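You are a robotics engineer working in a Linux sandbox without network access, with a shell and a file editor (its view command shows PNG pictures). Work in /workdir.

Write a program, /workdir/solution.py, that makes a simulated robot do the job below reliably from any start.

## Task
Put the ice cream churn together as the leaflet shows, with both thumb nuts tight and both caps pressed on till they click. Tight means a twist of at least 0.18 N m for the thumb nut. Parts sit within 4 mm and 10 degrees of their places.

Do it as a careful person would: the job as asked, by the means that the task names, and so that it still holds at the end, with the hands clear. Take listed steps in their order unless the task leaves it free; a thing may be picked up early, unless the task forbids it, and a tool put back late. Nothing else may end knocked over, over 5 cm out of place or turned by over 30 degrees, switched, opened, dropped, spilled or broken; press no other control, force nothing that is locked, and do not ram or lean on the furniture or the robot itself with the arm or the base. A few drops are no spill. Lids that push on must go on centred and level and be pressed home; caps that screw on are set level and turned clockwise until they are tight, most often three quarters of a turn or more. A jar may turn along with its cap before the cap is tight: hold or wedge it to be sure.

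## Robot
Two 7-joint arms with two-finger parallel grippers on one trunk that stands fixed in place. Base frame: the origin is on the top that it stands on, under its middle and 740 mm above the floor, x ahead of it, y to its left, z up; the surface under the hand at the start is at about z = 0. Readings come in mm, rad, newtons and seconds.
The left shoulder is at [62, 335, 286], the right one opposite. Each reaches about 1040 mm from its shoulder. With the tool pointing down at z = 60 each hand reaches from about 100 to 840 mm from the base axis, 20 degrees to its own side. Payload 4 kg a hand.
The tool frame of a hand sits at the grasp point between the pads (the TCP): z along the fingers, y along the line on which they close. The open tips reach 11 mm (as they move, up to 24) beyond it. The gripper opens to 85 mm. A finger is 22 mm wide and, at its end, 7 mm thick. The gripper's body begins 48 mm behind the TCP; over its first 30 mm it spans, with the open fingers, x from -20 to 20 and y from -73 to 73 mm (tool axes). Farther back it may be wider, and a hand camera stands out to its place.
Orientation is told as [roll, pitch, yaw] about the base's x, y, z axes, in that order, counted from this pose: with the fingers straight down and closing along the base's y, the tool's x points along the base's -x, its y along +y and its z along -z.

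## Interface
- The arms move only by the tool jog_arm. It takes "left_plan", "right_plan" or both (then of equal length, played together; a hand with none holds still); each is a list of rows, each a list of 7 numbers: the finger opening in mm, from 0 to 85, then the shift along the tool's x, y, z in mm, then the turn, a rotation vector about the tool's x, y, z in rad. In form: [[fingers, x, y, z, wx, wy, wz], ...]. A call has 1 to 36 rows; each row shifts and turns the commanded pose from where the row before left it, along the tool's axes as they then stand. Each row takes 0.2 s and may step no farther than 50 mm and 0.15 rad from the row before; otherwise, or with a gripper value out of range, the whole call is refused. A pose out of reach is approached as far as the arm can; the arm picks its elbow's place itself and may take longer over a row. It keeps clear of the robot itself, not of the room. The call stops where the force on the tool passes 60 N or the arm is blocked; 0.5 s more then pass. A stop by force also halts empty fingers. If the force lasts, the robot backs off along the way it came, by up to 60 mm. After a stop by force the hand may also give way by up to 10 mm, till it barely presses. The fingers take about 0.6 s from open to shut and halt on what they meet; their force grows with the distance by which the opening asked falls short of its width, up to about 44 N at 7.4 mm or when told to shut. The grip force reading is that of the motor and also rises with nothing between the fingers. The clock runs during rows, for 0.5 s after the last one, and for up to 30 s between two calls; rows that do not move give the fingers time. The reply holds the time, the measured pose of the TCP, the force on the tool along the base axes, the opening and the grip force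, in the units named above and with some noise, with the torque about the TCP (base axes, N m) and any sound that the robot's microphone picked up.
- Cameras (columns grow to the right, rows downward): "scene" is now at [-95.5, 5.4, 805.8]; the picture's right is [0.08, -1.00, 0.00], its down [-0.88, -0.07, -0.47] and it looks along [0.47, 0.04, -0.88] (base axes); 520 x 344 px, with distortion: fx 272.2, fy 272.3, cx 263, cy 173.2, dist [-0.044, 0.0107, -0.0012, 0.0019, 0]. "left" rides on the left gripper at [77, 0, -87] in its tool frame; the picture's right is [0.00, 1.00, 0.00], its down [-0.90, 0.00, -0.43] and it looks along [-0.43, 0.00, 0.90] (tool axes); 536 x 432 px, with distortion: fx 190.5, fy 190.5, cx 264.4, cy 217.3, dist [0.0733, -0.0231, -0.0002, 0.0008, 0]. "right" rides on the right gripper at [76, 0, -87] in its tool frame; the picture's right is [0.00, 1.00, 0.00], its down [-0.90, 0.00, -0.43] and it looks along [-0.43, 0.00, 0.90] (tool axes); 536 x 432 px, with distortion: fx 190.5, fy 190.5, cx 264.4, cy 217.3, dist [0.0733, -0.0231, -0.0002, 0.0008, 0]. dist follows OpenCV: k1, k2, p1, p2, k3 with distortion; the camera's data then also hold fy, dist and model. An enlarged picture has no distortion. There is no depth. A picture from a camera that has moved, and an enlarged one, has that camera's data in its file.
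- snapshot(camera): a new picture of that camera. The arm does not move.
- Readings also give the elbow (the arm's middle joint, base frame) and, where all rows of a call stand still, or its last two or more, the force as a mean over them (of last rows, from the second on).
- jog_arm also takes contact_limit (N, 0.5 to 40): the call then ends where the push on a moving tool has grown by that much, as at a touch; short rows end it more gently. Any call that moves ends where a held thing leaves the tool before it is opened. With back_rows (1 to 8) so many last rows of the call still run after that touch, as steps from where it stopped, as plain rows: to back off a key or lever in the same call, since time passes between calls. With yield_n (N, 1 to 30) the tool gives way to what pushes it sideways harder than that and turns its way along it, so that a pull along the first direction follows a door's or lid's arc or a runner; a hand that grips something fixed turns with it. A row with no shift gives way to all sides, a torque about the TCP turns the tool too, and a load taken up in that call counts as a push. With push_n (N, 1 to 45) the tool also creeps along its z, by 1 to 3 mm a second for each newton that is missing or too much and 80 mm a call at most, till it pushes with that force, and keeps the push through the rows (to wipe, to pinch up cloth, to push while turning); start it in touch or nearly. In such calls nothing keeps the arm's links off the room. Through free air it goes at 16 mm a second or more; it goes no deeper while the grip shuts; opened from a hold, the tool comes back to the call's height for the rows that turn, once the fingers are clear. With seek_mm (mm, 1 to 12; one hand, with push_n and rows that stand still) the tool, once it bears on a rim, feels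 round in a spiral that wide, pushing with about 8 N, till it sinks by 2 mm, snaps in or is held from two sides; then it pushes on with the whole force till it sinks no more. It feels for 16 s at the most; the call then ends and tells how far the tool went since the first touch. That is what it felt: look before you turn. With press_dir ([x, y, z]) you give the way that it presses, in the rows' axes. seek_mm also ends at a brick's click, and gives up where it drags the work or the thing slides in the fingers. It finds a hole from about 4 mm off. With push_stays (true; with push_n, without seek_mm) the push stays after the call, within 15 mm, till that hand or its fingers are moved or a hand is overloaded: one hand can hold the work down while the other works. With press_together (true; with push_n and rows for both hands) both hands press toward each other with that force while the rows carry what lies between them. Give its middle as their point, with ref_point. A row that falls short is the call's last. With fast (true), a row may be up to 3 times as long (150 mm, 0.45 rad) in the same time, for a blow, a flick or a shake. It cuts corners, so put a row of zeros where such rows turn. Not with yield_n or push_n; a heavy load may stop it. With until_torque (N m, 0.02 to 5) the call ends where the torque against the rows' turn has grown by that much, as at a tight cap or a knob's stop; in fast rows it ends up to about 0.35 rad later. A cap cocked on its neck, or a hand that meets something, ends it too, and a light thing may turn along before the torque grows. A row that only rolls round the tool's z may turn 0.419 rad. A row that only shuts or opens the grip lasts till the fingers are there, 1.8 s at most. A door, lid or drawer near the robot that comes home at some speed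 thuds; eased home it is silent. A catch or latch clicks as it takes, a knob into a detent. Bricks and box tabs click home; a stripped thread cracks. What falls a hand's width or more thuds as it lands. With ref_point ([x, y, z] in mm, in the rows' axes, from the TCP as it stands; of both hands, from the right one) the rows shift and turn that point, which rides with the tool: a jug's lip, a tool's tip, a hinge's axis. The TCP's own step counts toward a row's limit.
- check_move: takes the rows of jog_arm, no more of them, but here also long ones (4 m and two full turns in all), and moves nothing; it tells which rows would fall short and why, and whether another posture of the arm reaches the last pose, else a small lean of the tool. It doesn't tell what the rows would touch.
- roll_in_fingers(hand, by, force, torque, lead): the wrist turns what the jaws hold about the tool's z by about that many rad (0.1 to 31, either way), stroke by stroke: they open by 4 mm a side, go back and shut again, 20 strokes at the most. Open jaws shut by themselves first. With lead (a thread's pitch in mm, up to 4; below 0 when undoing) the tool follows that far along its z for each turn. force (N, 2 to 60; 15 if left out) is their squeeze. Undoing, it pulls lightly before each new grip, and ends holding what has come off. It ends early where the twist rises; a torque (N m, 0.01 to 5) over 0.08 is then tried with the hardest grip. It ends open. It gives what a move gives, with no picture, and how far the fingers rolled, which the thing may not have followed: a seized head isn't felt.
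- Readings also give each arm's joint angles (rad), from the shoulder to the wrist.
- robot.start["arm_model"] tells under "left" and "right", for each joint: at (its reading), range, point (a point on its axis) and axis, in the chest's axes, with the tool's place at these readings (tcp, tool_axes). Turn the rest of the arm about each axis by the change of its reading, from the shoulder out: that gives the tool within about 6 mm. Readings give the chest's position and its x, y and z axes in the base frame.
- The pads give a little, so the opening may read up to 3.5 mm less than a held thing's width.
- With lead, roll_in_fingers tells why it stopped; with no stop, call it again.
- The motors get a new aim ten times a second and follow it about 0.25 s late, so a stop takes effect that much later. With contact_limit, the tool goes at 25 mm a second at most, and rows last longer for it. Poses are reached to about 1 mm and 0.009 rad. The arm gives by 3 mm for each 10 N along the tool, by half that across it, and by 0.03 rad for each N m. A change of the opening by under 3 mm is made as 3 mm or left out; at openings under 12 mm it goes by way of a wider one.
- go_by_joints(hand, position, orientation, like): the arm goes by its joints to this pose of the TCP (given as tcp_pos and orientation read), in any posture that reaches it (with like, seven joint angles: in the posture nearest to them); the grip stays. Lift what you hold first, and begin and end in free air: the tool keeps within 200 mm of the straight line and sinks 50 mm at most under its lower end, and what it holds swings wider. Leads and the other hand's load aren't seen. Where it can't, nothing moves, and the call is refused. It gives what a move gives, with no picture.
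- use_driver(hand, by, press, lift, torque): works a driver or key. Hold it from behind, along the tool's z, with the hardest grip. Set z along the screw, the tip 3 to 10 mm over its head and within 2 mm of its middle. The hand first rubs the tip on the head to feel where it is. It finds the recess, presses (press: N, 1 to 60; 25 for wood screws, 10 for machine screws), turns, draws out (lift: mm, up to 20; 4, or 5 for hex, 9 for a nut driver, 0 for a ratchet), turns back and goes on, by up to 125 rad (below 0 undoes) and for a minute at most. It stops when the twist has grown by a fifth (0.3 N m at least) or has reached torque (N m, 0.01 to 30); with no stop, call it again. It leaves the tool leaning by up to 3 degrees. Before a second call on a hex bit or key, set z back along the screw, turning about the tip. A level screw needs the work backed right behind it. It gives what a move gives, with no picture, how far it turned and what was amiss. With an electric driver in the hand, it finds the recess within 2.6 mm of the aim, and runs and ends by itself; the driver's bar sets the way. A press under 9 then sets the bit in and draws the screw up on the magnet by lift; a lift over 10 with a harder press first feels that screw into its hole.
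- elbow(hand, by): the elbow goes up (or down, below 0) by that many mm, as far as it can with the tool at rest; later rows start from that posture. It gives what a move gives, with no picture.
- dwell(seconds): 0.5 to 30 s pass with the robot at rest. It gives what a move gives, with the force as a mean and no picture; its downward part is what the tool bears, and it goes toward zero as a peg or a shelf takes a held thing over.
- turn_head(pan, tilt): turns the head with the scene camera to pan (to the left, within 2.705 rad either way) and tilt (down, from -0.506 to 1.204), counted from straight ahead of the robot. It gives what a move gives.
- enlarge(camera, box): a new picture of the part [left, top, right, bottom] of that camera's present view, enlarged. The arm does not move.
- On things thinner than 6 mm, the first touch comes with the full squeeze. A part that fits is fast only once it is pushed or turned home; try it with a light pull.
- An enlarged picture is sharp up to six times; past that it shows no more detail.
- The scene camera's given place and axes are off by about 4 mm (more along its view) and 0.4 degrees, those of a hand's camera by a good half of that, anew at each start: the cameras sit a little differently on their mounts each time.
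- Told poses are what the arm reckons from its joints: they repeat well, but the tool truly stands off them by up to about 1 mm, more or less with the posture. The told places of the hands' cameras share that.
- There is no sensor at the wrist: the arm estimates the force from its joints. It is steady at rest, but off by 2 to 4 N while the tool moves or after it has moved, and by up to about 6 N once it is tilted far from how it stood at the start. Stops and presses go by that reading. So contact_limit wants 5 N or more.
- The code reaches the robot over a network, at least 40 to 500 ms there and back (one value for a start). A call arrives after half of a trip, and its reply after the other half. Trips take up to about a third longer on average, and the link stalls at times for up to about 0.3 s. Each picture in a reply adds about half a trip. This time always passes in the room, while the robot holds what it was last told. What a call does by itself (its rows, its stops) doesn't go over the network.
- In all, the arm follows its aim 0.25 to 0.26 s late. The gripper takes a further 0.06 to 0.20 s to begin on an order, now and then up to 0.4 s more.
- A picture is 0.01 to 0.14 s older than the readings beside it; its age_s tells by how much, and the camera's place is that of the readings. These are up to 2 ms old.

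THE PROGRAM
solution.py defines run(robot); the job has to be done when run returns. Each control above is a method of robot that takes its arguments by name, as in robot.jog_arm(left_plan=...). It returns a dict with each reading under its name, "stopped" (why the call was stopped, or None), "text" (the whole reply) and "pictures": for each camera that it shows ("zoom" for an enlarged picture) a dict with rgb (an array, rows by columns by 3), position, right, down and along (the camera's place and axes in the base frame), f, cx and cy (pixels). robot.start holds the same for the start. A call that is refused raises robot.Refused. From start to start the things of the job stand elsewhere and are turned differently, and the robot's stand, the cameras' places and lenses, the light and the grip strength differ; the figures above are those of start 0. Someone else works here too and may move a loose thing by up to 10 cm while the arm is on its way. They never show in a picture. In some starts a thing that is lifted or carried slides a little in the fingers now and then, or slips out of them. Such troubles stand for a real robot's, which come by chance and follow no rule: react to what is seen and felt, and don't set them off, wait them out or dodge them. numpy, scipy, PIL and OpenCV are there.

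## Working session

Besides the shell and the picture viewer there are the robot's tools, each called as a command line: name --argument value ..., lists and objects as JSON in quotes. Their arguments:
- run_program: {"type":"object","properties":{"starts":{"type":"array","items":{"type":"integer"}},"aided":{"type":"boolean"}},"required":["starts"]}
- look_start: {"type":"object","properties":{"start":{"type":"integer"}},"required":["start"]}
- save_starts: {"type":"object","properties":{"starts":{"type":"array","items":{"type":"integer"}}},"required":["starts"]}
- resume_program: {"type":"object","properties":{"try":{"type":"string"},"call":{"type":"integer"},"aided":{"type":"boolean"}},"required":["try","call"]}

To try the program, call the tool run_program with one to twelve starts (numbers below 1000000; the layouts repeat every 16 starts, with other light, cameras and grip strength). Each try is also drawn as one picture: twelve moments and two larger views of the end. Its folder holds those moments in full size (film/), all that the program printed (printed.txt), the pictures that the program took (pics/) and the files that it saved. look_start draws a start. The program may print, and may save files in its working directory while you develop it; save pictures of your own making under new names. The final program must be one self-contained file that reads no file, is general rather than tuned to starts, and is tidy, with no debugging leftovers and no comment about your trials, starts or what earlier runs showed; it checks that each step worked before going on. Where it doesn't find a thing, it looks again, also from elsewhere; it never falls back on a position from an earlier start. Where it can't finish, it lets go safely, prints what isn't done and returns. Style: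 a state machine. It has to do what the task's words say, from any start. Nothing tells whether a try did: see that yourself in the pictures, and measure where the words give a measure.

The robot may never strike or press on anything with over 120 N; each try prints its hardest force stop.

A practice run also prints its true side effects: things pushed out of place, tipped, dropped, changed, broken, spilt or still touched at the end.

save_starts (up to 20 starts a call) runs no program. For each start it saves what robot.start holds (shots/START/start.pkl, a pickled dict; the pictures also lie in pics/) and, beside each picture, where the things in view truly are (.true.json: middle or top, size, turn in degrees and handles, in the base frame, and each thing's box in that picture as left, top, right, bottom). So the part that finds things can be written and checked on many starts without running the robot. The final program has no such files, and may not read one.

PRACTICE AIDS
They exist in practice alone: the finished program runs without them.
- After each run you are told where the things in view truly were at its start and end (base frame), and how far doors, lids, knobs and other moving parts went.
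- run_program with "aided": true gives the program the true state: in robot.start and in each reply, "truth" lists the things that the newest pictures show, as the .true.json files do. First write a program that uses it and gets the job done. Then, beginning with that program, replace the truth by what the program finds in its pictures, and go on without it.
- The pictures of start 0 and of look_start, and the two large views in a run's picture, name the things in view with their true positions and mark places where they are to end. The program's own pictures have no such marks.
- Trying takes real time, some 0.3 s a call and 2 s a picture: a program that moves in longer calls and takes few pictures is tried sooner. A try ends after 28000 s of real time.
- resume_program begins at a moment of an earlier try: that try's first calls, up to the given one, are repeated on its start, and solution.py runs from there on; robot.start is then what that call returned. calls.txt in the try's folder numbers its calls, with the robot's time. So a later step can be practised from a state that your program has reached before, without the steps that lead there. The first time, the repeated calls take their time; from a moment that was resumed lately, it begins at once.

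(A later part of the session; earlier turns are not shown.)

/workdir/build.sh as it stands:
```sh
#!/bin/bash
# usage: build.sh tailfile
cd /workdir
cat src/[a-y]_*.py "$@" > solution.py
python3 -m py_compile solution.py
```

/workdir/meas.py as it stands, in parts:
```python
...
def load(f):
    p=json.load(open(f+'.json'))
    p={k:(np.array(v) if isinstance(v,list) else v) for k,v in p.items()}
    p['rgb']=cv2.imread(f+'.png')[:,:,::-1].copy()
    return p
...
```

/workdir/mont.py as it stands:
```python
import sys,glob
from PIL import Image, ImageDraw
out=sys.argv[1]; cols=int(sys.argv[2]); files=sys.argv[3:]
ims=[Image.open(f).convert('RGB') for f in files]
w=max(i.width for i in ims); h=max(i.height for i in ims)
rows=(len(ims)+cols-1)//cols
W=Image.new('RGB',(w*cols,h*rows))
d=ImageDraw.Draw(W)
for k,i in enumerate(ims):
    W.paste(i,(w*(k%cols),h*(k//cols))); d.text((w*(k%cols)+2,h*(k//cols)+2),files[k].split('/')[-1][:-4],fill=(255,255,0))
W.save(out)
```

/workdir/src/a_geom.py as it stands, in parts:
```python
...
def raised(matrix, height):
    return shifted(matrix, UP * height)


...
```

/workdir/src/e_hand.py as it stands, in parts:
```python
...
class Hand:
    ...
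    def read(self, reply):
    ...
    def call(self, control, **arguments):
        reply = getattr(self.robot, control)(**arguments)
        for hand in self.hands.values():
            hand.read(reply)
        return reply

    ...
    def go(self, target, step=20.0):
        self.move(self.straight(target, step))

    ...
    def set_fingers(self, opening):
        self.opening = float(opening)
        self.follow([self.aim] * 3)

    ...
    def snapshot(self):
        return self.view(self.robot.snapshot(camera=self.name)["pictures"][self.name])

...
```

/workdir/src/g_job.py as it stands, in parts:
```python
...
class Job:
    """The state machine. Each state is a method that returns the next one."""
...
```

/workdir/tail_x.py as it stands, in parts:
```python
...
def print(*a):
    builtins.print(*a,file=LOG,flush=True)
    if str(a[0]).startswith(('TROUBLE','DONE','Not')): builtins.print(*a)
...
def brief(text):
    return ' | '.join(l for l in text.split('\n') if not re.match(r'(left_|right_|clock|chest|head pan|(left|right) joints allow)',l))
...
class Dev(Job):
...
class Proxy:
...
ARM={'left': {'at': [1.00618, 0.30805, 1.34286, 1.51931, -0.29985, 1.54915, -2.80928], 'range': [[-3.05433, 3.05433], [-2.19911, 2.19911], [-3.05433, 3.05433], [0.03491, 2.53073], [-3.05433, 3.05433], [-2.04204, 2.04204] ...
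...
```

```bash
cd /workdir && grep -A1 SLID runs/022_start14/log.txt | cut -c1-200; grep -h "roll " runs/022_start{0,9,14}/log.txt | cut -c1-200; grep -h "  down" runs/022_start{0,9,14}/log.txt | cut -c1-100 | awk '{print}' | head -30; grep -h "\* " runs/022*/log.txt | cut -c1-200
```

```text
  SLID 0.24467279 0.31971982
[16] held scraper 0.32 at [ 153.6 -227.4   13.3] 44.4 moved [-3.3  0.4 -8.7] [ 0.  -2.9  0. ] | true-mine [2.4 2.4 9.2] yaw 45.0 tilt 1 z [22.0, 79.0]
--
  SLID 0.37457886 0.64393264
[18] held scraper 0.64 at [379.9 100.1 148.2] -127.6 moved [2.5 0.2 6.4] [-0.3  2.2 -0.1] | true-mine [-0.3 -1.1  2.3] yaw -127.0 tilt 3 z [150.0, 208.0]
  roll fingers rolled: 16.232 | strokes: 6 off seat [-0.7  0.7  3.6]
  roll fingers rolled: 15.708 | strokes: 6 off seat [-1.3  0.5  1.1]
  roll fingers rolled: 5.969 | strokes: 4 | stopped: the twist at the wrist rose to the torque asked for off seat [-0.9  0.5  0.3]
  roll fingers rolled: 15.533 | strokes: 6 off seat [-0.3 -0.5  3.4]
  roll fingers rolled: 15.708 | strokes: 6 off seat [-0.2 -0.   1. ]
  roll fingers rolled: 6.51 | strokes: 5 | stopped: the twist at the wrist rose to the torque asked for off seat [-0.  -0.2  0.5]
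  roll fingers rolled: 15.708 | strokes: 6 off seat [-0.1 -0.6  4.4]
  roll fingers rolled: 15.708 | strokes: 6 off seat [-0.3 -0.6  3.2]
  roll fingers rolled: 7.749 | strokes: 5 | stopped: it turns too hard, or the strokes slip, at about 0.22 N m off seat [ 0.3 -0.8  2.8]
  roll fingers rolled: 16.057 | strokes: 6 off seat [-0.1  1.1  3.9]
  roll fingers rolled: 15.708 | strokes: 6 off seat [-0.3  0.6  2.7]
  roll fingers rolled: 7.4 | strokes: 5 | stopped: the twist at the wrist rose to the torque asked for off seat [-1.1 -0.7  2. ]
  roll fingers rolled: 16.406 | strokes: 6 off seat [-1.1  0.5  3.8]
  roll fingers rolled: 15.708 | strokes: 6 off seat [-0.9  0.4  0.7]
  roll fingers rolled: 5.864 | strokes: 4 | stopped: the twist at the wrist rose to the torque asked for off seat [-1.3  0.1  0.2]
  roll fingers rolled: 16.232 | strokes: 6 off seat [-1.4 -0.1  3.2]
  roll fingers rolled: 15.708 | strokes: 6 off seat [-1.7  0.  -0.8]
  roll fingers rolled: 7.54 | strokes: 7 | stopped: the twist at the wrist rose to the torque asked for off seat [-1.4  0.5 -1.8]
  down stopped in row 18 off seat [ 0.   0.3 -0.2] z 11.7 force [-0.8  0.9 -1.8]
  down stopped in row 18 off seat [ 0.5 -0.1 -0.1] z 15.7 force [-1.5 -1.1  1. ]
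  down stopped in row 30 off seat [ 0.6 -0.1  0. ] z 49.7 force [-1.4 -0.6  1.2]
  down stopped in row 30 off seat [ 0.1  1.  -0.8] z 48.9 force [ 0.1 -3.   2. ]
  down stopped in row 7  off seat [0.4 0.5 0.6] z 111.4 force [-1.1  0.5  0.5]
  down stopped in row 18 off seat [ 0.3 -0.5 -0. ] z 137.9 force [-0.1 -0.6 -1.3]
  down stopped in row 26 off seat [-0.  -0.6 -0.5] z 147.3 force [-1.2 -0.5  1.3]
  down stopped in row 11 off seat [-0.2 -0.1  6. ] z 153.9 force [-0.8 -0.5  1.9]
  down stopped in row 12 off seat [-0.1 -0.3  6.2] z 154.0 force [-0.3  0.   1.3]
  down stopped in row 16 off seat [-0.   0.1 -0.3] z 11.7 force [-0.4 -0.4  0.1]
  down stopped in row 19 off seat [ 0.2 -0.2  1.1] z 16.8 force [ 0.3 -0.8  2.5]
  down stopped in row 30 off seat [ 0.1  1.6 -1.6] z 49.2 force [ 1.5 -0.4  2.6]
  down stopped in row 30 off seat [-1.7  1.  -2.3] z 48.5 force [1.8 0.5 2.4]
  down stopped in row 7  off seat [ 0.9 -0.3 -0.9] z 110.9 force [0.5 0.7 2.7]
  down stopped in row 18 off seat [-0.   0.1 -0.2] z 137.7 force [0.  1.1 0.5]
  down stopped in row 26 off seat [-0.3  0.3 -1.2] z 147.6 force [1.7 2.4 2.6]
  down stopped in row 12 off seat [-0.   0.2  6.6] z 154.5 force [ 0.2 -0.3  2.2]
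  down stopped in row 11 off seat [ 0.2 -0.1  5.7] z 153.6 force [-1.1  0.7  2.4]
  down stopped in row 17 off seat [ 0.  -0.4 -0.2] z 11.8 force [-0.2  0.2 -2.2]
  down stopped in row 18 off seat [-0.3 -0.6  0. ] z 15.9 force [0.8 1.8 0.1]
  down stopped in row 31 off seat [-0.3 -0.1 -0.4] z 49.5 force [-0.1  1.9  0.6]
  down stopped in row 30 off seat [ 0.4 -0.2 -0.8] z 49.1 force [-0.5  3.8  1.1]
  down stopped in row 5  off seat [ 1.3 -0.3  1.9] z 112.8 force [-0.1 -0.2 -0.2]
  down stopped in row 19 off seat [ 0.6 -0.1 -0.3] z 137.6 force [ 0.2  0.4 -3.2]
  down stopped in row 25 off seat [ 0.5  0.2 -0.4] z 147.5 force [-1.3  2.8  0.8]
  down stopped in row 10 off seat [0.3 0.2 6.4] z 154.3 force [0.4 2.9 0.7]
  down stopped in row 11 off seat [0.1 0.2 6.3] z 154.2 force [-1.4  2.5  0.7]
    * 307 heard: snap
```

```bash
cd /workdir && grep -A1 "0.22 N" runs/022_start9/log.txt | cut -c1-200; python3 mont.py m.png 3 runs/022_start14/fit01{5,6,8}.jpg; python3 - <<'E'
import pickle
st=pickle.load(open('/workdir/shots/9/start.pkl','rb'))
dev=open('/workdir/tail_dev.py').read().split('def run(robot)')[0]
open('/workdir/tail_x.py','w').write(dev+f"\nARM={st['arm_model']!r}\n"+'''
def run(robot):
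    P=Proxy(robot); P.start=dict(robot.start,arm_model=ARM)
    P.start['pictures']={n:robot.snapshot(camera=n)['pictures'][n] for n in ('left','right')}
    job=Dev(P)
    h=min(job.hands.values(),key=lambda h:h.tool[2,3])
    def tr():
        P.snapshot(camera=h.name)
        return [(t['centre'],t['yaw']) for t in P.truth if t['name']=='churn tub' or t['name']=='thumb nut' and t['centre'][2]>100]
    builtins.print(h.name,h.tool[:3,3],h.gap,tr(),[t for t in P.truth if t['name']=='thumb nut'][0],list(robot.start))
    for tq in (0.25,0.3,0.4,0.6):
        r=h.call('roll_in_fingers',hand=h.name,by=6,force=30,torque=tq,lead=1.0)
        builtins.print(tq,brief(r['text']),h.tool[:3,3],h.gap,tr())
    h.aim=h.tool.copy(); h.set_fingers(0)
    for k in range(5):
        r=h.call('jog_arm',**{h.name+'_plan':[[0,0,0,0,0,0,0.03]]+[[0]*7]*3})
        builtins.print(k,r[h.name+'_wrist_torque'],r[h.name+'_gripper_force'],brief(r['text']),tr())
''')
E
./build.sh tail_x.py
```

```text
  roll fingers rolled: 7.749 | strokes: 5 | stopped: it turns too hard, or the strokes slip, at about 0.22 N m off seat [ 0.3 -0.8  2.8]
    now thumb nut [520.03  -8.39 150.68] | true-mine [-0.2  0.4 -2.7] yaw 53.0 tilt 0 z [148.0, 164.0] call 216
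```

View /workdir/m.png

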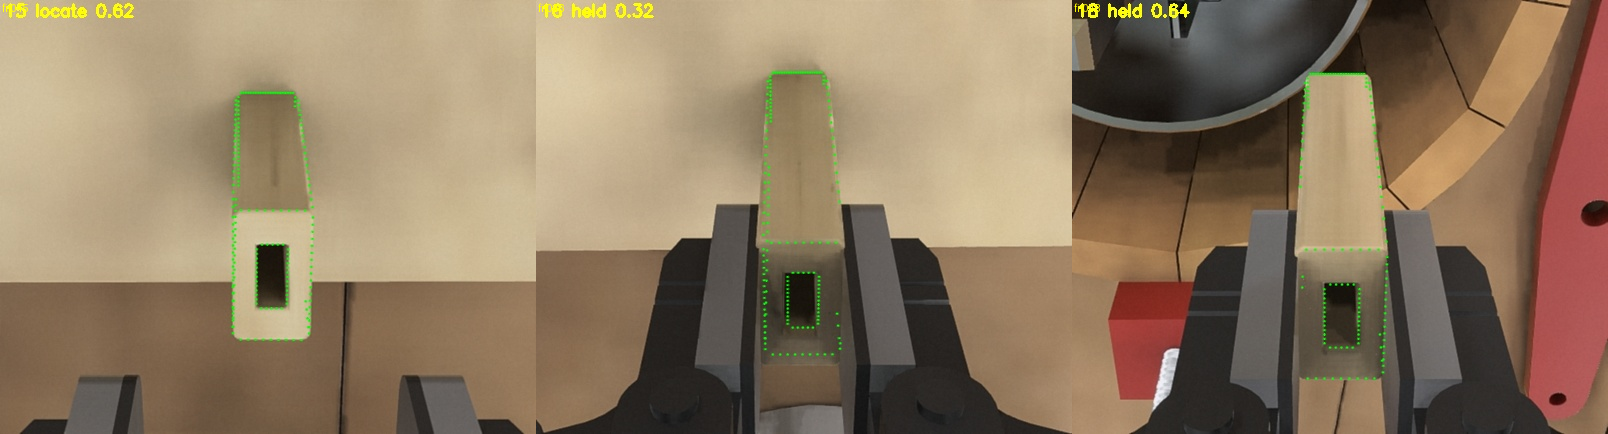

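resume_program --try "022_start9" --call 216 --aided true

```text
start 9: the program ran to its end; ended at 751 s after 22 calls; force stops 0; side effects: ic nut1 is still touched; picture: runs/024_start9/film.png
truly, at the start (base frame, mm): churn tub middle [446.0, 58.0, 81.0], turned -42.0 degrees; cream can middle [226.0, -7.0, 53.0], turned 173.0 degrees; dasher shaft middle [117.0, -117.0, 83.0], turned 45.0 degrees; can lid middle [369.0, -164.0, 13.0], turned -67.0 degrees; wooden scraper middle [233.0, -233.0, 51.0], turned 45.0 degrees; wooden scraper middle [191.0, -191.0, 51.0], turned 45.0 degrees; bridge bar middle [652.0, 358.0, 5.0], turned -105.0 degrees; bearing collar middle [629.0, 57.0, 4.0], turned 74.0 degrees; crank arm middle [602.0, 143.0, 37.0], turned -27.0 degrees; crank grip middle [509.0, 263.0, 25.0], turned -31.0 degrees; thumb nut middle [249.0, 178.0, 8.0], turned 7.0 degrees; thumb nut middle [725.0, 184.0, 8.0], turned 97.0 degrees; shaft cap middle [474.0, 309.0, 9.0], turned -134.0 degrees; grip cap middle [670.0, 84.0, 8.0], turned 26.0 degrees; leaflet middle [340.0, 488.0, 133.0], turned 40.0 degrees
truly, at the end (base frame, mm): churn tub middle [447.0, 57.0, 81.0], turned -42.0 degrees; cream can middle [446.0, 57.0, 65.0], turned -148.0 degrees; dasher shaft middle [445.0, 57.0, 99.0], turned 140.0 degrees; can lid middle [446.0, 57.0, 124.0], turned -53.0 degrees; bridge bar middle [446.0, 57.0, 143.0], turned 138.0 degrees; bearing collar middle [445.0, 57.0, 152.0], turned -10.0 degrees; crank arm middle [602.0, 143.0, 37.0], turned -27.0 degrees; crank grip middle [509.0, 263.0, 25.0], turned -31.0 degrees; thumb nut middle [249.0, 178.0, 8.0], turned 7.0 degrees; thumb nut middle [520.0, -9.0, 156.0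], turned 47.0 degrees; shaft cap middle [474.0, 309.0, 9.0], turned -134.0 degrees; grip cap middle [670.0, 84.0, 8.0], turned 26.0 degrees
left [520.5  -8.2 177.2] 38.9 [([446.0, 58.0, 81.0], -42.0), ([520.0, -8.0, 156.0], 53.0)] {'name': 'thumb nut', 'centre': [249.0, 178.0, 8.0], 'size': [26.0, 26.0, 16.0], 'yaw': 7.0, 'tilt': 0, 'foot_top_z': [0.0, 16.0]} ['stopped', 'text', 'clock', 'left_tcp_pos', 'left_orientation', 'left_wrist_force', 'left_wrist_torque', 'left_finger_gap', 'left_gripper_force', 'left_joint angles', 'left_elbow', 'right_tcp_pos', 'right_orientation', 'right_wrist_force', 'right_wrist_torque', 'right_finger_gap', 'right_gripper_force', 'right_joint angles', 'right_elbow', 'chest position', 'chest axes', 'head pan, tilt', 'taken', 'truth', 'pictures', 'arm_model']
0.25 fingers rolled: 6.004 | strokes: 3 [520.6  -8.  177.7] 39.3 [([446.0, 58.0, 81.0], -42.0), ([520.0, -8.0, 156.0], 51.0)]
0.3 fingers rolled: 6.004 | strokes: 4 [519.8  -8.8 177.5] 39.6 [([446.0, 58.0, 81.0], -42.0), ([520.0, -9.0, 156.0], 49.0)]
0.4 fingers rolled: 6.004 | strokes: 4 [520.4  -9.2 178.2] 38.9 [([447.0, 58.0, 81.0], -42.0), ([520.0, -9.0, 156.0], 48.0)]
0.6 fingers rolled: 6.004 | strokes: 4 [520.4  -8.9 178. ] 39.3 [([447.0, 57.0, 81.0], -42.0), ([520.0, -9.0, 156.0], 48.0)]
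0 [0.18, 0.01, 0.19] 19.9  [([447.0, 57.0, 81.0], -42.0), ([520.0, -9.0, 156.0], 48.0)]
1 [0.07, 0.09, 0.26] 19.6  [([447.0, 57.0, 81.0], -42.0), ([520.0, -9.0, 156.0], 47.0)]
2 [0.0, 0.07, 0.17] 20.1  [([447.0, 57.0, 81.0], -42.0), ([520.0, -9.0, 156.0], 47.0)]
3 [0.11, 0.12, 0.24] 20.7  [([447.0, 57.0, 81.0], -42.0), ([520.0, -9.0, 156.0], 47.0)]
4 [0.09, -0.04, 0.17] 20.2  [([447.0, 57.0, 81.0], -42.0), ([520.0, -9.0, 156.0], 47.0)]
```

```bash
cd /workdir && python3 - <<'E'
s=open('/workdir/tail_x.py').read()
i=s.index("    builtins.print(h.name,h.tool")
s=s[:i]+'''    def tq(n=6):
        rs=[h.call('dwell',seconds=0.5) for _ in range(n)]
        return np.mean([r[h.name+'_wrist_torque'][2] for r in rs]).round(3),np.std([r[h.name+'_wrist_torque'][2] for r in rs]).round(3),np.mean([r[h.name+'_gripper_force'] for r in rs]).round(1),h.gap
    builtins.print('open',tq())
    h.aim=h.tool.copy(); h.go(raised(h.aim,-2)); h.set_fingers(0)
    builtins.print('shut',tq(),h.tool[:3,3])
    for k in range(3):
        r=h.call('jog_arm',**{h.name+'_plan':[[0,0,0,0,0,0,0.03]]*3+[[0]*7]*3})
        builtins.print(k,tq(),tr())
    for t in (0.3,0.5,1.0):
        r=h.call('roll_in_fingers',hand=h.name,by=2,force=60,torque=t,lead=1.0)
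        builtins.print(t,brief(r['text']),h.tool[:3,3],h.gap,tr())
    r=h.call('roll_in_fingers',hand=h.name,by=-1.5,force=60)
    builtins.print('undo',brief(r['text']),h.tool[:3,3],h.gap,tr())
    r=h.call('roll_in_fingers',hand=h.name,by=6,force=60,torque=0.35,lead=1.0)
    builtins.print('redo',brief(r['text']),h.tool[:3,3],h.gap,tr())
'''
open('/workdir/tail_x.py','w').write(s)
E
./build.sh tail_x.py
```

```text
(no output)
```

resume_program --try "022_start9" --call 216 --aided true

```text
start 9: the program ran to its end; ended at 761 s after 50 calls; force stops 0; side effects: none; picture: runs/025_start9/film.png
truly, at the start (base frame, mm): churn tub middle [446.0, 58.0, 81.0], turned -42.0 degrees; cream can middle [226.0, -7.0, 53.0], turned 173.0 degrees; dasher shaft middle [117.0, -117.0, 83.0], turned 45.0 degrees; can lid middle [369.0, -164.0, 13.0], turned -67.0 degrees; wooden scraper middle [233.0, -233.0, 51.0], turned 45.0 degrees; wooden scraper middle [191.0, -191.0, 51.0], turned 45.0 degrees; bridge bar middle [652.0, 358.0, 5.0], turned -105.0 degrees; bearing collar middle [629.0, 57.0, 4.0], turned 74.0 degrees; crank arm middle [602.0, 143.0, 37.0], turned -27.0 degrees; crank grip middle [509.0, 263.0, 25.0], turned -31.0 degrees; thumb nut middle [249.0, 178.0, 8.0], turned 7.0 degrees; thumb nut middle [725.0, 184.0, 8.0], turned 97.0 degrees; shaft cap middle [474.0, 309.0, 9.0], turned -134.0 degrees; grip cap middle [670.0, 84.0, 8.0], turned 26.0 degrees; leaflet middle [340.0, 488.0, 133.0], turned 40.0 degrees
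truly, at the end (base frame, mm): churn tub middle [447.0, 58.0, 81.0], turned -42.0 degrees; cream can middle [445.0, 58.0, 65.0], turned -148.0 degrees; dasher shaft middle [445.0, 58.0, 99.0], turned 140.0 degrees; can lid middle [446.0, 57.0, 124.0], turned -52.0 degrees; bridge bar middle [446.0, 57.0, 143.0], turned 138.0 degrees; bearing collar middle [445.0, 57.0, 152.0], turned -10.0 degrees; crank arm middle [602.0, 143.0, 37.0], turned -27.0 degrees; crank grip middle [509.0, 263.0, 25.0], turned -31.0 degrees; thumb nut middle [249.0, 178.0, 8.0], turned 7.0 degrees; thumb nut middle [520.0, -8.0, 156.0], turned 50.0 degrees; shaft cap middle [474.0, 309.0, 9.0], turned -134.0 degrees; grip cap middle [670.0, 84.0, 8.0], turned 26.0 degrees
open (np.float64(0.153), np.float64(0.009), np.float64(0.1), 38.9)
shut (np.float64(0.227), np.float64(0.017), np.float64(19.8), 26.1) [520.4  -8.2 175.2]
0 (np.float64(0.147), np.float64(0.025), np.float64(19.9), 26.1) [([446.0, 58.0, 81.0], -42.0), ([520.0, -8.0, 156.0], 53.0)]
1 (np.float64(0.048), np.float64(0.016), np.float64(19.5), 25.7) [([446.0, 58.0, 81.0], -42.0), ([520.0, -8.0, 156.0], 53.0)]
2 (np.float64(0.183), np.float64(0.019), np.float64(19.9), 25.7) [([446.0, 58.0, 81.0], -42.0), ([520.0, -8.0, 156.0], 53.0)]
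0.3 fingers rolled: 2.007 | strokes: 2 [520.4  -8.6 175.4] 39.3 [([446.0, 58.0, 81.0], -42.0), ([520.0, -8.0, 156.0], 51.0)]
0.5 fingers rolled: 2.007 | strokes: 2 [519.5  -8.5 174.6] 39.9 [([446.0, 58.0, 81.0], -42.0), ([520.0, -8.0, 156.0], 51.0)]
1.0 fingers rolled: 2.007 | strokes: 2 [519.5  -8.4 175.5] 38.9 [([446.0, 58.0, 81.0], -42.0), ([520.0, -8.0, 156.0], 50.0)]
undo fingers rolled: -0.367 | strokes: 2 | stopped: it turns too hard, or the strokes slip, at about 0.20 N m [519.6  -8.6 175.3] 38.9 [([446.0, 58.0, 81.0], -42.0), ([520.0, -8.0, 156.0], 51.0)]
redo fingers rolled: 6.004 | strokes: 3 [520.6  -8.7 176. ] 38.9 [([447.0, 58.0, 81.0], -42.0), ([520.0, -8.0, 156.0], 50.0)]
```

```bash
cd /workdir && cat > tail_x.py <<'E'

def run(robot):
    job=Job(robot); h=job.hands['left']; g=job.hands['right']
    out=[]
    h.set_fingers(0); r=h.call('dwell',seconds=1); out.append(r['left_gripper_force'])
    g.set_fingers(0); r=h.call('dwell',seconds=1); out.append(r['right_gripper_force'])
    print(out); open('g.txt','w').write(str(out))
    raise RuntimeError
E
sed -i 's/    raise RuntimeError//' tail_x.py; ./build.sh tail_x.py; python3 - <<'E'
import json,glob
for s in (0,9,14,2):
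    f=sorted(glob.glob(f'/workdir/runs/022_start{s}/pics/*.json'))[20]
    print(json.load(open(f)).keys())
    break
E
```

```text
dict_keys(['position', 'right', 'down', 'along', 'f', 'cx', 'cy', 'age_s'])
```

run_program --starts '[9,0,2]' --aided true

```text
start 9: the program ran to its end; ended at 7 s after 4 calls; force stops 0; side effects: none; picture: runs/026_start9/film.png
truly, at the start (base frame, mm): churn tub middle [446.0, 58.0, 81.0], turned -42.0 degrees; cream can middle [226.0, -7.0, 53.0], turned 173.0 degrees; dasher shaft middle [117.0, -117.0, 83.0], turned 45.0 degrees; can lid middle [369.0, -164.0, 13.0], turned -67.0 degrees; wooden scraper middle [233.0, -233.0, 51.0], turned 45.0 degrees; wooden scraper middle [191.0, -191.0, 51.0], turned 45.0 degrees; bridge bar middle [652.0, 358.0, 5.0], turned -105.0 degrees; bearing collar middle [629.0, 57.0, 4.0], turned 74.0 degrees; crank arm middle [602.0, 143.0, 37.0], turned -27.0 degrees; crank grip middle [509.0, 263.0, 25.0], turned -31.0 degrees; thumb nut middle [249.0, 178.0, 8.0], turned 7.0 degrees; thumb nut middle [725.0, 184.0, 8.0], turned 97.0 degrees; shaft cap middle [474.0, 309.0, 9.0], turned -134.0 degrees; grip cap middle [670.0, 84.0, 8.0], turned 26.0 degrees; leaflet middle [340.0, 488.0, 133.0], turned 40.0 degrees
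truly, at the end (base frame, mm): churn tub middle [446.0, 58.0, 81.0], turned -42.0 degrees; cream can middle [226.0, -7.0, 53.0], turned 173.0 degrees; dasher shaft middle [117.0, -117.0, 83.0], turned 45.0 degrees; can lid middle [369.0, -164.0, 13.0], turned -67.0 degrees; wooden scraper middle [233.0, -233.0, 51.0], turned 45.0 degrees; wooden scraper middle [191.0, -191.0, 51.0], turned 45.0 degrees; bridge bar middle [652.0, 358.0, 5.0], turned -105.0 degrees; bearing collar middle [629.0, 57.0, 4.0], turned 74.0 degrees; crank arm middle [602.0, 143.0, 37.0], turned -27.0 degrees; crank grip middle [509.0, 263.0, 25.0], turned -31.0 degrees; thumb nut middle [249.0, 178.0, 8.0], turned 7.0 degrees; thumb nut middle [725.0, 184.0, 8.0], turned 97.0 degrees; shaft cap middle [474.0, 309.0, 9.0], turned -134.0 degrees; grip cap middle [670.0, 84.0, 8.0], turned 26.0 degrees; leaflet middle [340.0, 488.0, 133.0], turned 40.0 degrees
[13.8, 16.0]

start 0: the program ran to its end; ended at 7 s after 4 calls; force stops 0; side effects: none; picture: runs/026_start0/film.png
truly, at the start (base frame, mm): churn tub middle [414.0, 6.0, 81.0], turned 114.0 degrees; cream can middle [286.0, -184.0, 53.0], turned -147.0 degrees; dasher shaft middle [81.0, -152.0, 83.0], turned 45.0 degrees; can lid middle [192.0, 115.0, 13.0], turned 179.0 degrees; wooden scraper middle [198.0, -269.0, 51.0], turned 45.0 degrees; wooden scraper middle [156.0, -226.0, 51.0], turned 45.0 degrees; bridge bar middle [400.0, 272.0, 5.0], turned 43.0 degrees; bearing collar middle [672.0, 369.0, 4.0], turned 103.0 degrees; crank arm middle [570.0, 159.0, 37.0], turned 3.0 degrees; crank grip middle [535.0, 365.0, 25.0], turned -71.0 degrees; thumb nut middle [462.0, 181.0, 8.0], turned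 91.0 degrees; thumb nut middle [533.0, 291.0, 8.0], turned 151.0 degrees; shaft cap middle [617.0, 82.0, 9.0], turned -31.0 degrees; grip cap middle [688.0, 149.0, 8.0], turned -170.0 degrees; leaflet middle [353.0, 497.0, 133.0], turned 42.0 degrees
truly, at the end (base frame, mm): churn tub middle [414.0, 6.0, 81.0], turned 114.0 degrees; cream can middle [286.0, -184.0, 53.0], turned -147.0 degrees; dasher shaft middle [81.0, -152.0, 83.0], turned 45.0 degrees; can lid middle [192.0, 115.0, 13.0], turned 179.0 degrees; wooden scraper middle [198.0, -269.0, 51.0], turned 45.0 degrees; wooden scraper middle [156.0, -226.0, 51.0], turned 45.0 degrees; bridge bar middle [400.0, 272.0, 5.0], turned 43.0 degrees; bearing collar middle [672.0, 369.0, 4.0], turned 103.0 degrees; crank arm middle [570.0, 159.0, 37.0], turned 3.0 degrees; crank grip middle [535.0, 365.0, 25.0], turned -71.0 degrees; thumb nut middle [462.0, 181.0, 8.0], turned 91.0 degrees; thumb nut middle [533.0, 291.0, 8.0], turned 151.0 degrees; shaft cap middle [617.0, 82.0, 9.0], turned -31.0 degrees; grip cap middle [688.0, 149.0, 8.0], turned -170.0 degrees; leaflet middle [353.0, 497.0, 133.0], turned 42.0 degrees
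[33.9, 30.9]

start 2: the program ran to its end; ended at 8 s after 4 calls; force stops 0; side effects: none; picture: runs/026_start2/film.png
truly, at the start (base frame, mm): churn tub middle [392.0, 27.0, 81.0], turned -28.0 degrees; cream can middle [167.0, -58.0, 53.0], turned -154.0 degrees; dasher shaft middle [81.0, -152.0, 83.0], turned 45.0 degrees; can lid middle [301.0, -188.0, 13.0], turned 51.0 degrees; wooden scraper middle [198.0, -269.0, 51.0], turned 45.0 degrees; wooden scraper middle [156.0, -226.0, 51.0], turned 45.0 degrees; bridge bar middle [547.0, 292.0, 5.0], turned -127.0 degrees; bearing collar middle [586.0, 106.0, 4.0], turned 124.0 degrees; crank arm middle [648.0, 156.0, 37.0], turned -180.0 degrees; crank grip middle [627.0, 263.0, 25.0], turned 62.0 degrees; thumb nut middle [728.0, 180.0, 8.0], turned 141.0 degrees; thumb nut middle [301.0, 195.0, 8.0], turned -47.0 degrees; shaft cap middle [769.0, 368.0, 9.0], turned 165.0 degrees; grip cap middle [775.0, 240.0, 8.0], turned 106.0 degrees; leaflet middle [368.0, 471.0, 133.0], turned 39.0 degrees
truly, at the end (base frame, mm): churn tub middle [392.0, 27.0, 81.0], turned -28.0 degrees; cream can middle [167.0, -58.0, 53.0], turned -154.0 degrees; dasher shaft middle [81.0, -152.0, 83.0], turned 45.0 degrees; can lid middle [301.0, -188.0, 13.0], turned 51.0 degrees; wooden scraper middle [198.0, -269.0, 51.0], turned 45.0 degrees; wooden scraper middle [156.0, -226.0, 51.0], turned 45.0 degrees; bridge bar middle [547.0, 292.0, 5.0], turned -127.0 degrees; bearing collar middle [586.0, 106.0, 4.0], turned 124.0 degrees; crank arm middle [648.0, 156.0, 37.0], turned -180.0 degrees; crank grip middle [627.0, 263.0, 25.0], turned 62.0 degrees; thumb nut middle [728.0, 180.0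, 8.0], turned 141.0 degrees; thumb nut middle [301.0, 195.0, 8.0], turned -47.0 degrees; shaft cap middle [769.0, 368.0, 9.0], turned 165.0 degrees; grip cap middle [775.0, 240.0, 8.0], turned 106.0 degrees; leaflet middle [368.0, 471.0, 133.0], turned 39.0 degrees
[18.1, 18.8]
```

```bash
cd /workdir && grep -h -A1 "roll " runs/022_start0/log.txt | grep now | cut -c1-150; python3 - <<'E'
dev=open('/workdir/tail_dev.py').read().split('def run(robot)')[0]
open('/workdir/tail_x.py','w').write(dev+'''
def run(robot):
    P=Proxy(robot); P.start=dict(robot.start)
    P.start['pictures']={n:robot.snapshot(camera=n)['pictures'][n] for n in ('left','right')}
    job=Dev(P)
    h=min(job.hands.values(),key=lambda h:h.tool[2,3])
    def tr():
        P.snapshot(camera=h.name)
        return [(t['centre'],t['yaw']) for t in P.truth if t['name']=='churn tub' or t['name']=='thumb nut' and np.linalg.norm(np.subtract(t['centre'],h.tool[:3,3]))<50]
    builtins.print(tr())
    for t,f,by in ((0.25,20,2),(0.3,20,2),(0.4,60,2),(0,60,-1.5),(0.1,60,4),(0.15,60,3),(0.2,60,3),(0.3,60,3)):
        r=h.call('roll_in_fingers',hand=h.name,by=by,force=f,lead=1.0*np.sign(by),**(dict(torque=t) if t else {}))
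        builtins.print(t,f,brief(r['text']),h.tool[:3,3],h.gap,tr())
''')
E
./build.sh tail_x.py
```

```text
    now thumb nut [372.74  96.36 151.47] | true-mine [ 0.2 -0.3 -0.5] yaw -50.0 tilt 0 z [151.0, 167.0] call 226
    now thumb nut [372.14  96.24 148.97] | true-mine [-0.1 -0.2  0. ] yaw 131.0 tilt 0 z [149.0, 165.0] call 228
    now thumb nut [372.58  96.19 148.17] | true-mine [-0.5 -0.2 -0.2] yaw 140.0 tilt 0 z [148.0, 164.0] call 230
    now thumb nut [454.64 -84.47 151.25] | true-mine [0.3 0.4 0.8] yaw -101.0 tilt 0 z [152.0, 168.0] call 252
    now thumb nut [454.79 -83.99 148.84] | true-mine [0.2 0.  0.2] yaw 80.0 tilt 0 z [149.0, 165.0] call 254
    now thumb nut [454.95 -84.2  148.34] | true-mine [ 0.1  0.2 -0.3] yaw 63.0 tilt 0 z [148.0, 164.0] call 256
```

resume_program --try "022_start0" --call 256 --aided true

```text
start 0: the program ran to its end; ended at 937 s after 19 calls; force stops 0; side effects: none; picture: runs/027_start0/film.png
truly, at the start (base frame, mm): churn tub middle [414.0, 6.0, 81.0], turned 114.0 degrees; cream can middle [286.0, -184.0, 53.0], turned -147.0 degrees; dasher shaft middle [81.0, -152.0, 83.0], turned 45.0 degrees; can lid middle [192.0, 115.0, 13.0], turned 179.0 degrees; wooden scraper middle [198.0, -269.0, 51.0], turned 45.0 degrees; wooden scraper middle [156.0, -226.0, 51.0], turned 45.0 degrees; bridge bar middle [400.0, 272.0, 5.0], turned 43.0 degrees; bearing collar middle [672.0, 369.0, 4.0], turned 103.0 degrees; crank arm middle [570.0, 159.0, 37.0], turned 3.0 degrees; crank grip middle [535.0, 365.0, 25.0], turned -71.0 degrees; thumb nut middle [462.0, 181.0, 8.0], turned 91.0 degrees; thumb nut middle [533.0, 291.0, 8.0], turned 151.0 degrees; shaft cap middle [617.0, 82.0, 9.0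], turned -31.0 degrees; grip cap middle [688.0, 149.0, 8.0], turned -170.0 degrees; leaflet middle [353.0, 497.0, 133.0], turned 42.0 degrees
truly, at the end (base frame, mm): churn tub middle [414.0, 6.0, 81.0], turned 115.0 degrees; cream can middle [414.0, 7.0, 65.0], turned -93.0 degrees; dasher shaft middle [414.0, 7.0, 99.0], turned 115.0 degrees; can lid middle [414.0, 8.0, 124.0], turned 145.0 degrees; bridge bar middle [413.0, 6.0, 143.0], turned -65.0 degrees; bearing collar middle [414.0, 7.0, 152.0], turned 55.0 degrees; crank arm middle [570.0, 159.0, 37.0], turned 3.0 degrees; crank grip middle [535.0, 365.0, 25.0], turned -71.0 degrees; thumb nut middle [455.0, -84.0, 156.0], turned 52.0 degrees; thumb nut middle [372.0, 96.0, 156.0], turned 140.0 degrees; shaft cap middle [617.0, 82.0, 9.0], turned -31.0 degrees; grip cap middle [688.0, 149.0, 8.0], turned -170.0 degrees
[([414.0, 6.0, 81.0], 115.0), ([455.0, -84.0, 156.0], 63.0)]
0.25 20 fingers rolled: 0.192 | strokes: 2 | stopped: the twist at the wrist rose to the torque asked for [454.6 -84.4 176. ] 38.5 [([414.0, 6.0, 81.0], 115.0), ([455.0, -84.0, 156.0], 53.0)]
0.3 20 fingers rolled: 0.017 | strokes: 2 | stopped: the twist at the wrist rose to the torque asked for [454.6 -84.5 175.8] 38.5 [([414.0, 6.0, 81.0], 115.0), ([455.0, -84.0, 156.0], 51.0)]
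0.4 60 fingers rolled: 2.007 | strokes: 3 [455.1 -84.1 175.4] 38.5 [([414.0, 6.0, 81.0], 115.0), ([455.0, -84.0, 156.0], 48.0)]
0 60 fingers rolled: -1.501 | strokes: 3 [454.9 -83.8 175.3] 38.5 [([414.0, 6.0, 81.0], 115.0), ([455.0, -84.0, 156.0], 107.0)]
0.1 60 fingers rolled: 0.541 | strokes: 2 | stopped: the twist at the wrist rose to the torque asked for [454.7 -84.1 174.9] 38.7 [([414.0, 6.0, 81.0], 115.0), ([455.0, -84.0, 156.0], 69.0)]
0.15 60 fingers rolled: 0.017 | strokes: 2 | stopped: the twist at the wrist rose to the torque asked for [454.5 -84.4 174.8] 38.5 [([414.0, 6.0, 81.0], 115.0), ([455.0, -84.0, 156.0], 56.0)]
0.2 60 fingers rolled: 0.017 | strokes: 2 | stopped: the twist at the wrist rose to the torque asked for [454.6 -84.2 174.5] 38.5 [([414.0, 6.0, 81.0], 115.0), ([455.0, -84.0, 156.0], 53.0)]
0.3 60 fingers rolled: 0.017 | strokes: 2 | stopped: the twist at the wrist rose to the torque asked for [454.8 -84.2 173.8] 38.5 [([414.0, 6.0, 81.0], 115.0), ([455.0, -84.0, 156.0], 52.0)]
```

```bash
cd /workdir; ls; wc -l src/*.py *.py; cat build.sh; cat src/a_geom.py
```

```text
__pycache__
build.sh
cal012.pkl
dev.py
dims.py
e1.py
ed.py
ex.py
lib0.py
log.txt
m.png
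m1.py
m2.png
meas.py
mont.py
pics
plan_test.py
runs
shots
solution.py
src
start0
t1.py
t2.py
t3.py
t4.py
t5.py
t6.py
t7.py
t8.py
t9.py
tab.py
tail_dev.py
tail_look.py
tail_x.py
why.py
    82 src/a_geom.py
   225 src/b_shapes.py
   194 src/c_fit.py
   100 src/d_parts.py
   270 src/e_hand.py
   286 src/g_job.py
    24 dev.py
    27 dims.py
    67 e1.py
     9 ed.py
    23 ex.py
    57 lib0.py
    20 m1.py
    48 meas.py
    11 mont.py
    27 plan_test.py
  1229 solution.py
    16 t1.py
    14 t2.py
    25 t3.py
    27 t4.py
    53 t5.py
    11 t6.py
    21 t7.py
    30 t8.py
    16 t9.py
    16 tab.py
    64 tail_dev.py
    24 tail_look.py
    72 tail_x.py
    24 why.py
  3112 total
#!/bin/bash
# usage: build.sh tailfile
cd /workdir
cat src/[a-y]_*.py "$@" > solution.py
python3 -m py_compile solution.py
"""Put the ice cream churn together as its leaflet shows.

Lengths are in mm and angles in rad. Poses are 4 x 4 matrices. A part's own frame has its origin
in the middle of its underside, z up, and x along its long side.
"""
import cv2
import numpy as np
from scipy.optimize import least_squares
from scipy.spatial.transform import Rotation

UP = np.array([0.0, 0.0, 1.0])
TOOL_DOWN = np.diag([-1.0, 1.0, -1.0, 1.0])


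# ---------------------------------------------------------------------------------- poses

def pose(shift=(0, 0, 0), turn=(0, 0, 0)):
    matrix = np.eye(4)
    matrix[:3, :3] = cv2.Rodrigues(np.array(turn, float))[0]
    matrix[:3, 3] = shift
    return matrix


def upright(x, y, z=0.0, yaw=0.0):
    return pose((x, y, z), (0, 0, yaw))


def inverse(matrix):
    result = np.eye(4)
    result[:3, :3] = matrix[:3, :3].T
    result[:3, 3] = -matrix[:3, :3].T @ matrix[:3, 3]
    return result


def apply(matrix, points):
    return np.asarray(points, float) @ matrix[:3, :3].T + matrix[:3, 3]


def shifted(matrix, shift):
    result = matrix.copy()
    result[:3, 3] += shift
    return result


def raised(matrix, height):
    return shifted(matrix, UP * height)


def at_height(matrix, z):
    return raised(matrix, z - matrix[2, 3])


def turn_of(matrix):
    return Rotation.from_matrix(matrix[:3, :3]).as_rotvec()


def yaw_of(matrix):
    return np.arctan2(matrix[1, 0], matrix[0, 0])


def lean_of(matrix):
    return np.arccos(min(1.0, abs(matrix[2, 2])))


def wrap(angle, period=2 * np.pi):
    return (angle + period / 2) % period - period / 2


def apart(a, b):
    """The level distance between two poses."""
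    return np.linalg.norm(a[:2, 3] - b[:2, 3])


def heading(angle):
    return np.array([np.cos(angle), np.sin(angle), 0.0])


def tool_pose(point, facing, lean=0.0):
    """Fingers down at the point, the camera on the side `facing`, leaning away from the camera."""
    return upright(*point, facing + np.pi) @ TOOL_DOWN @ pose(turn=(0, lean, 0))
```

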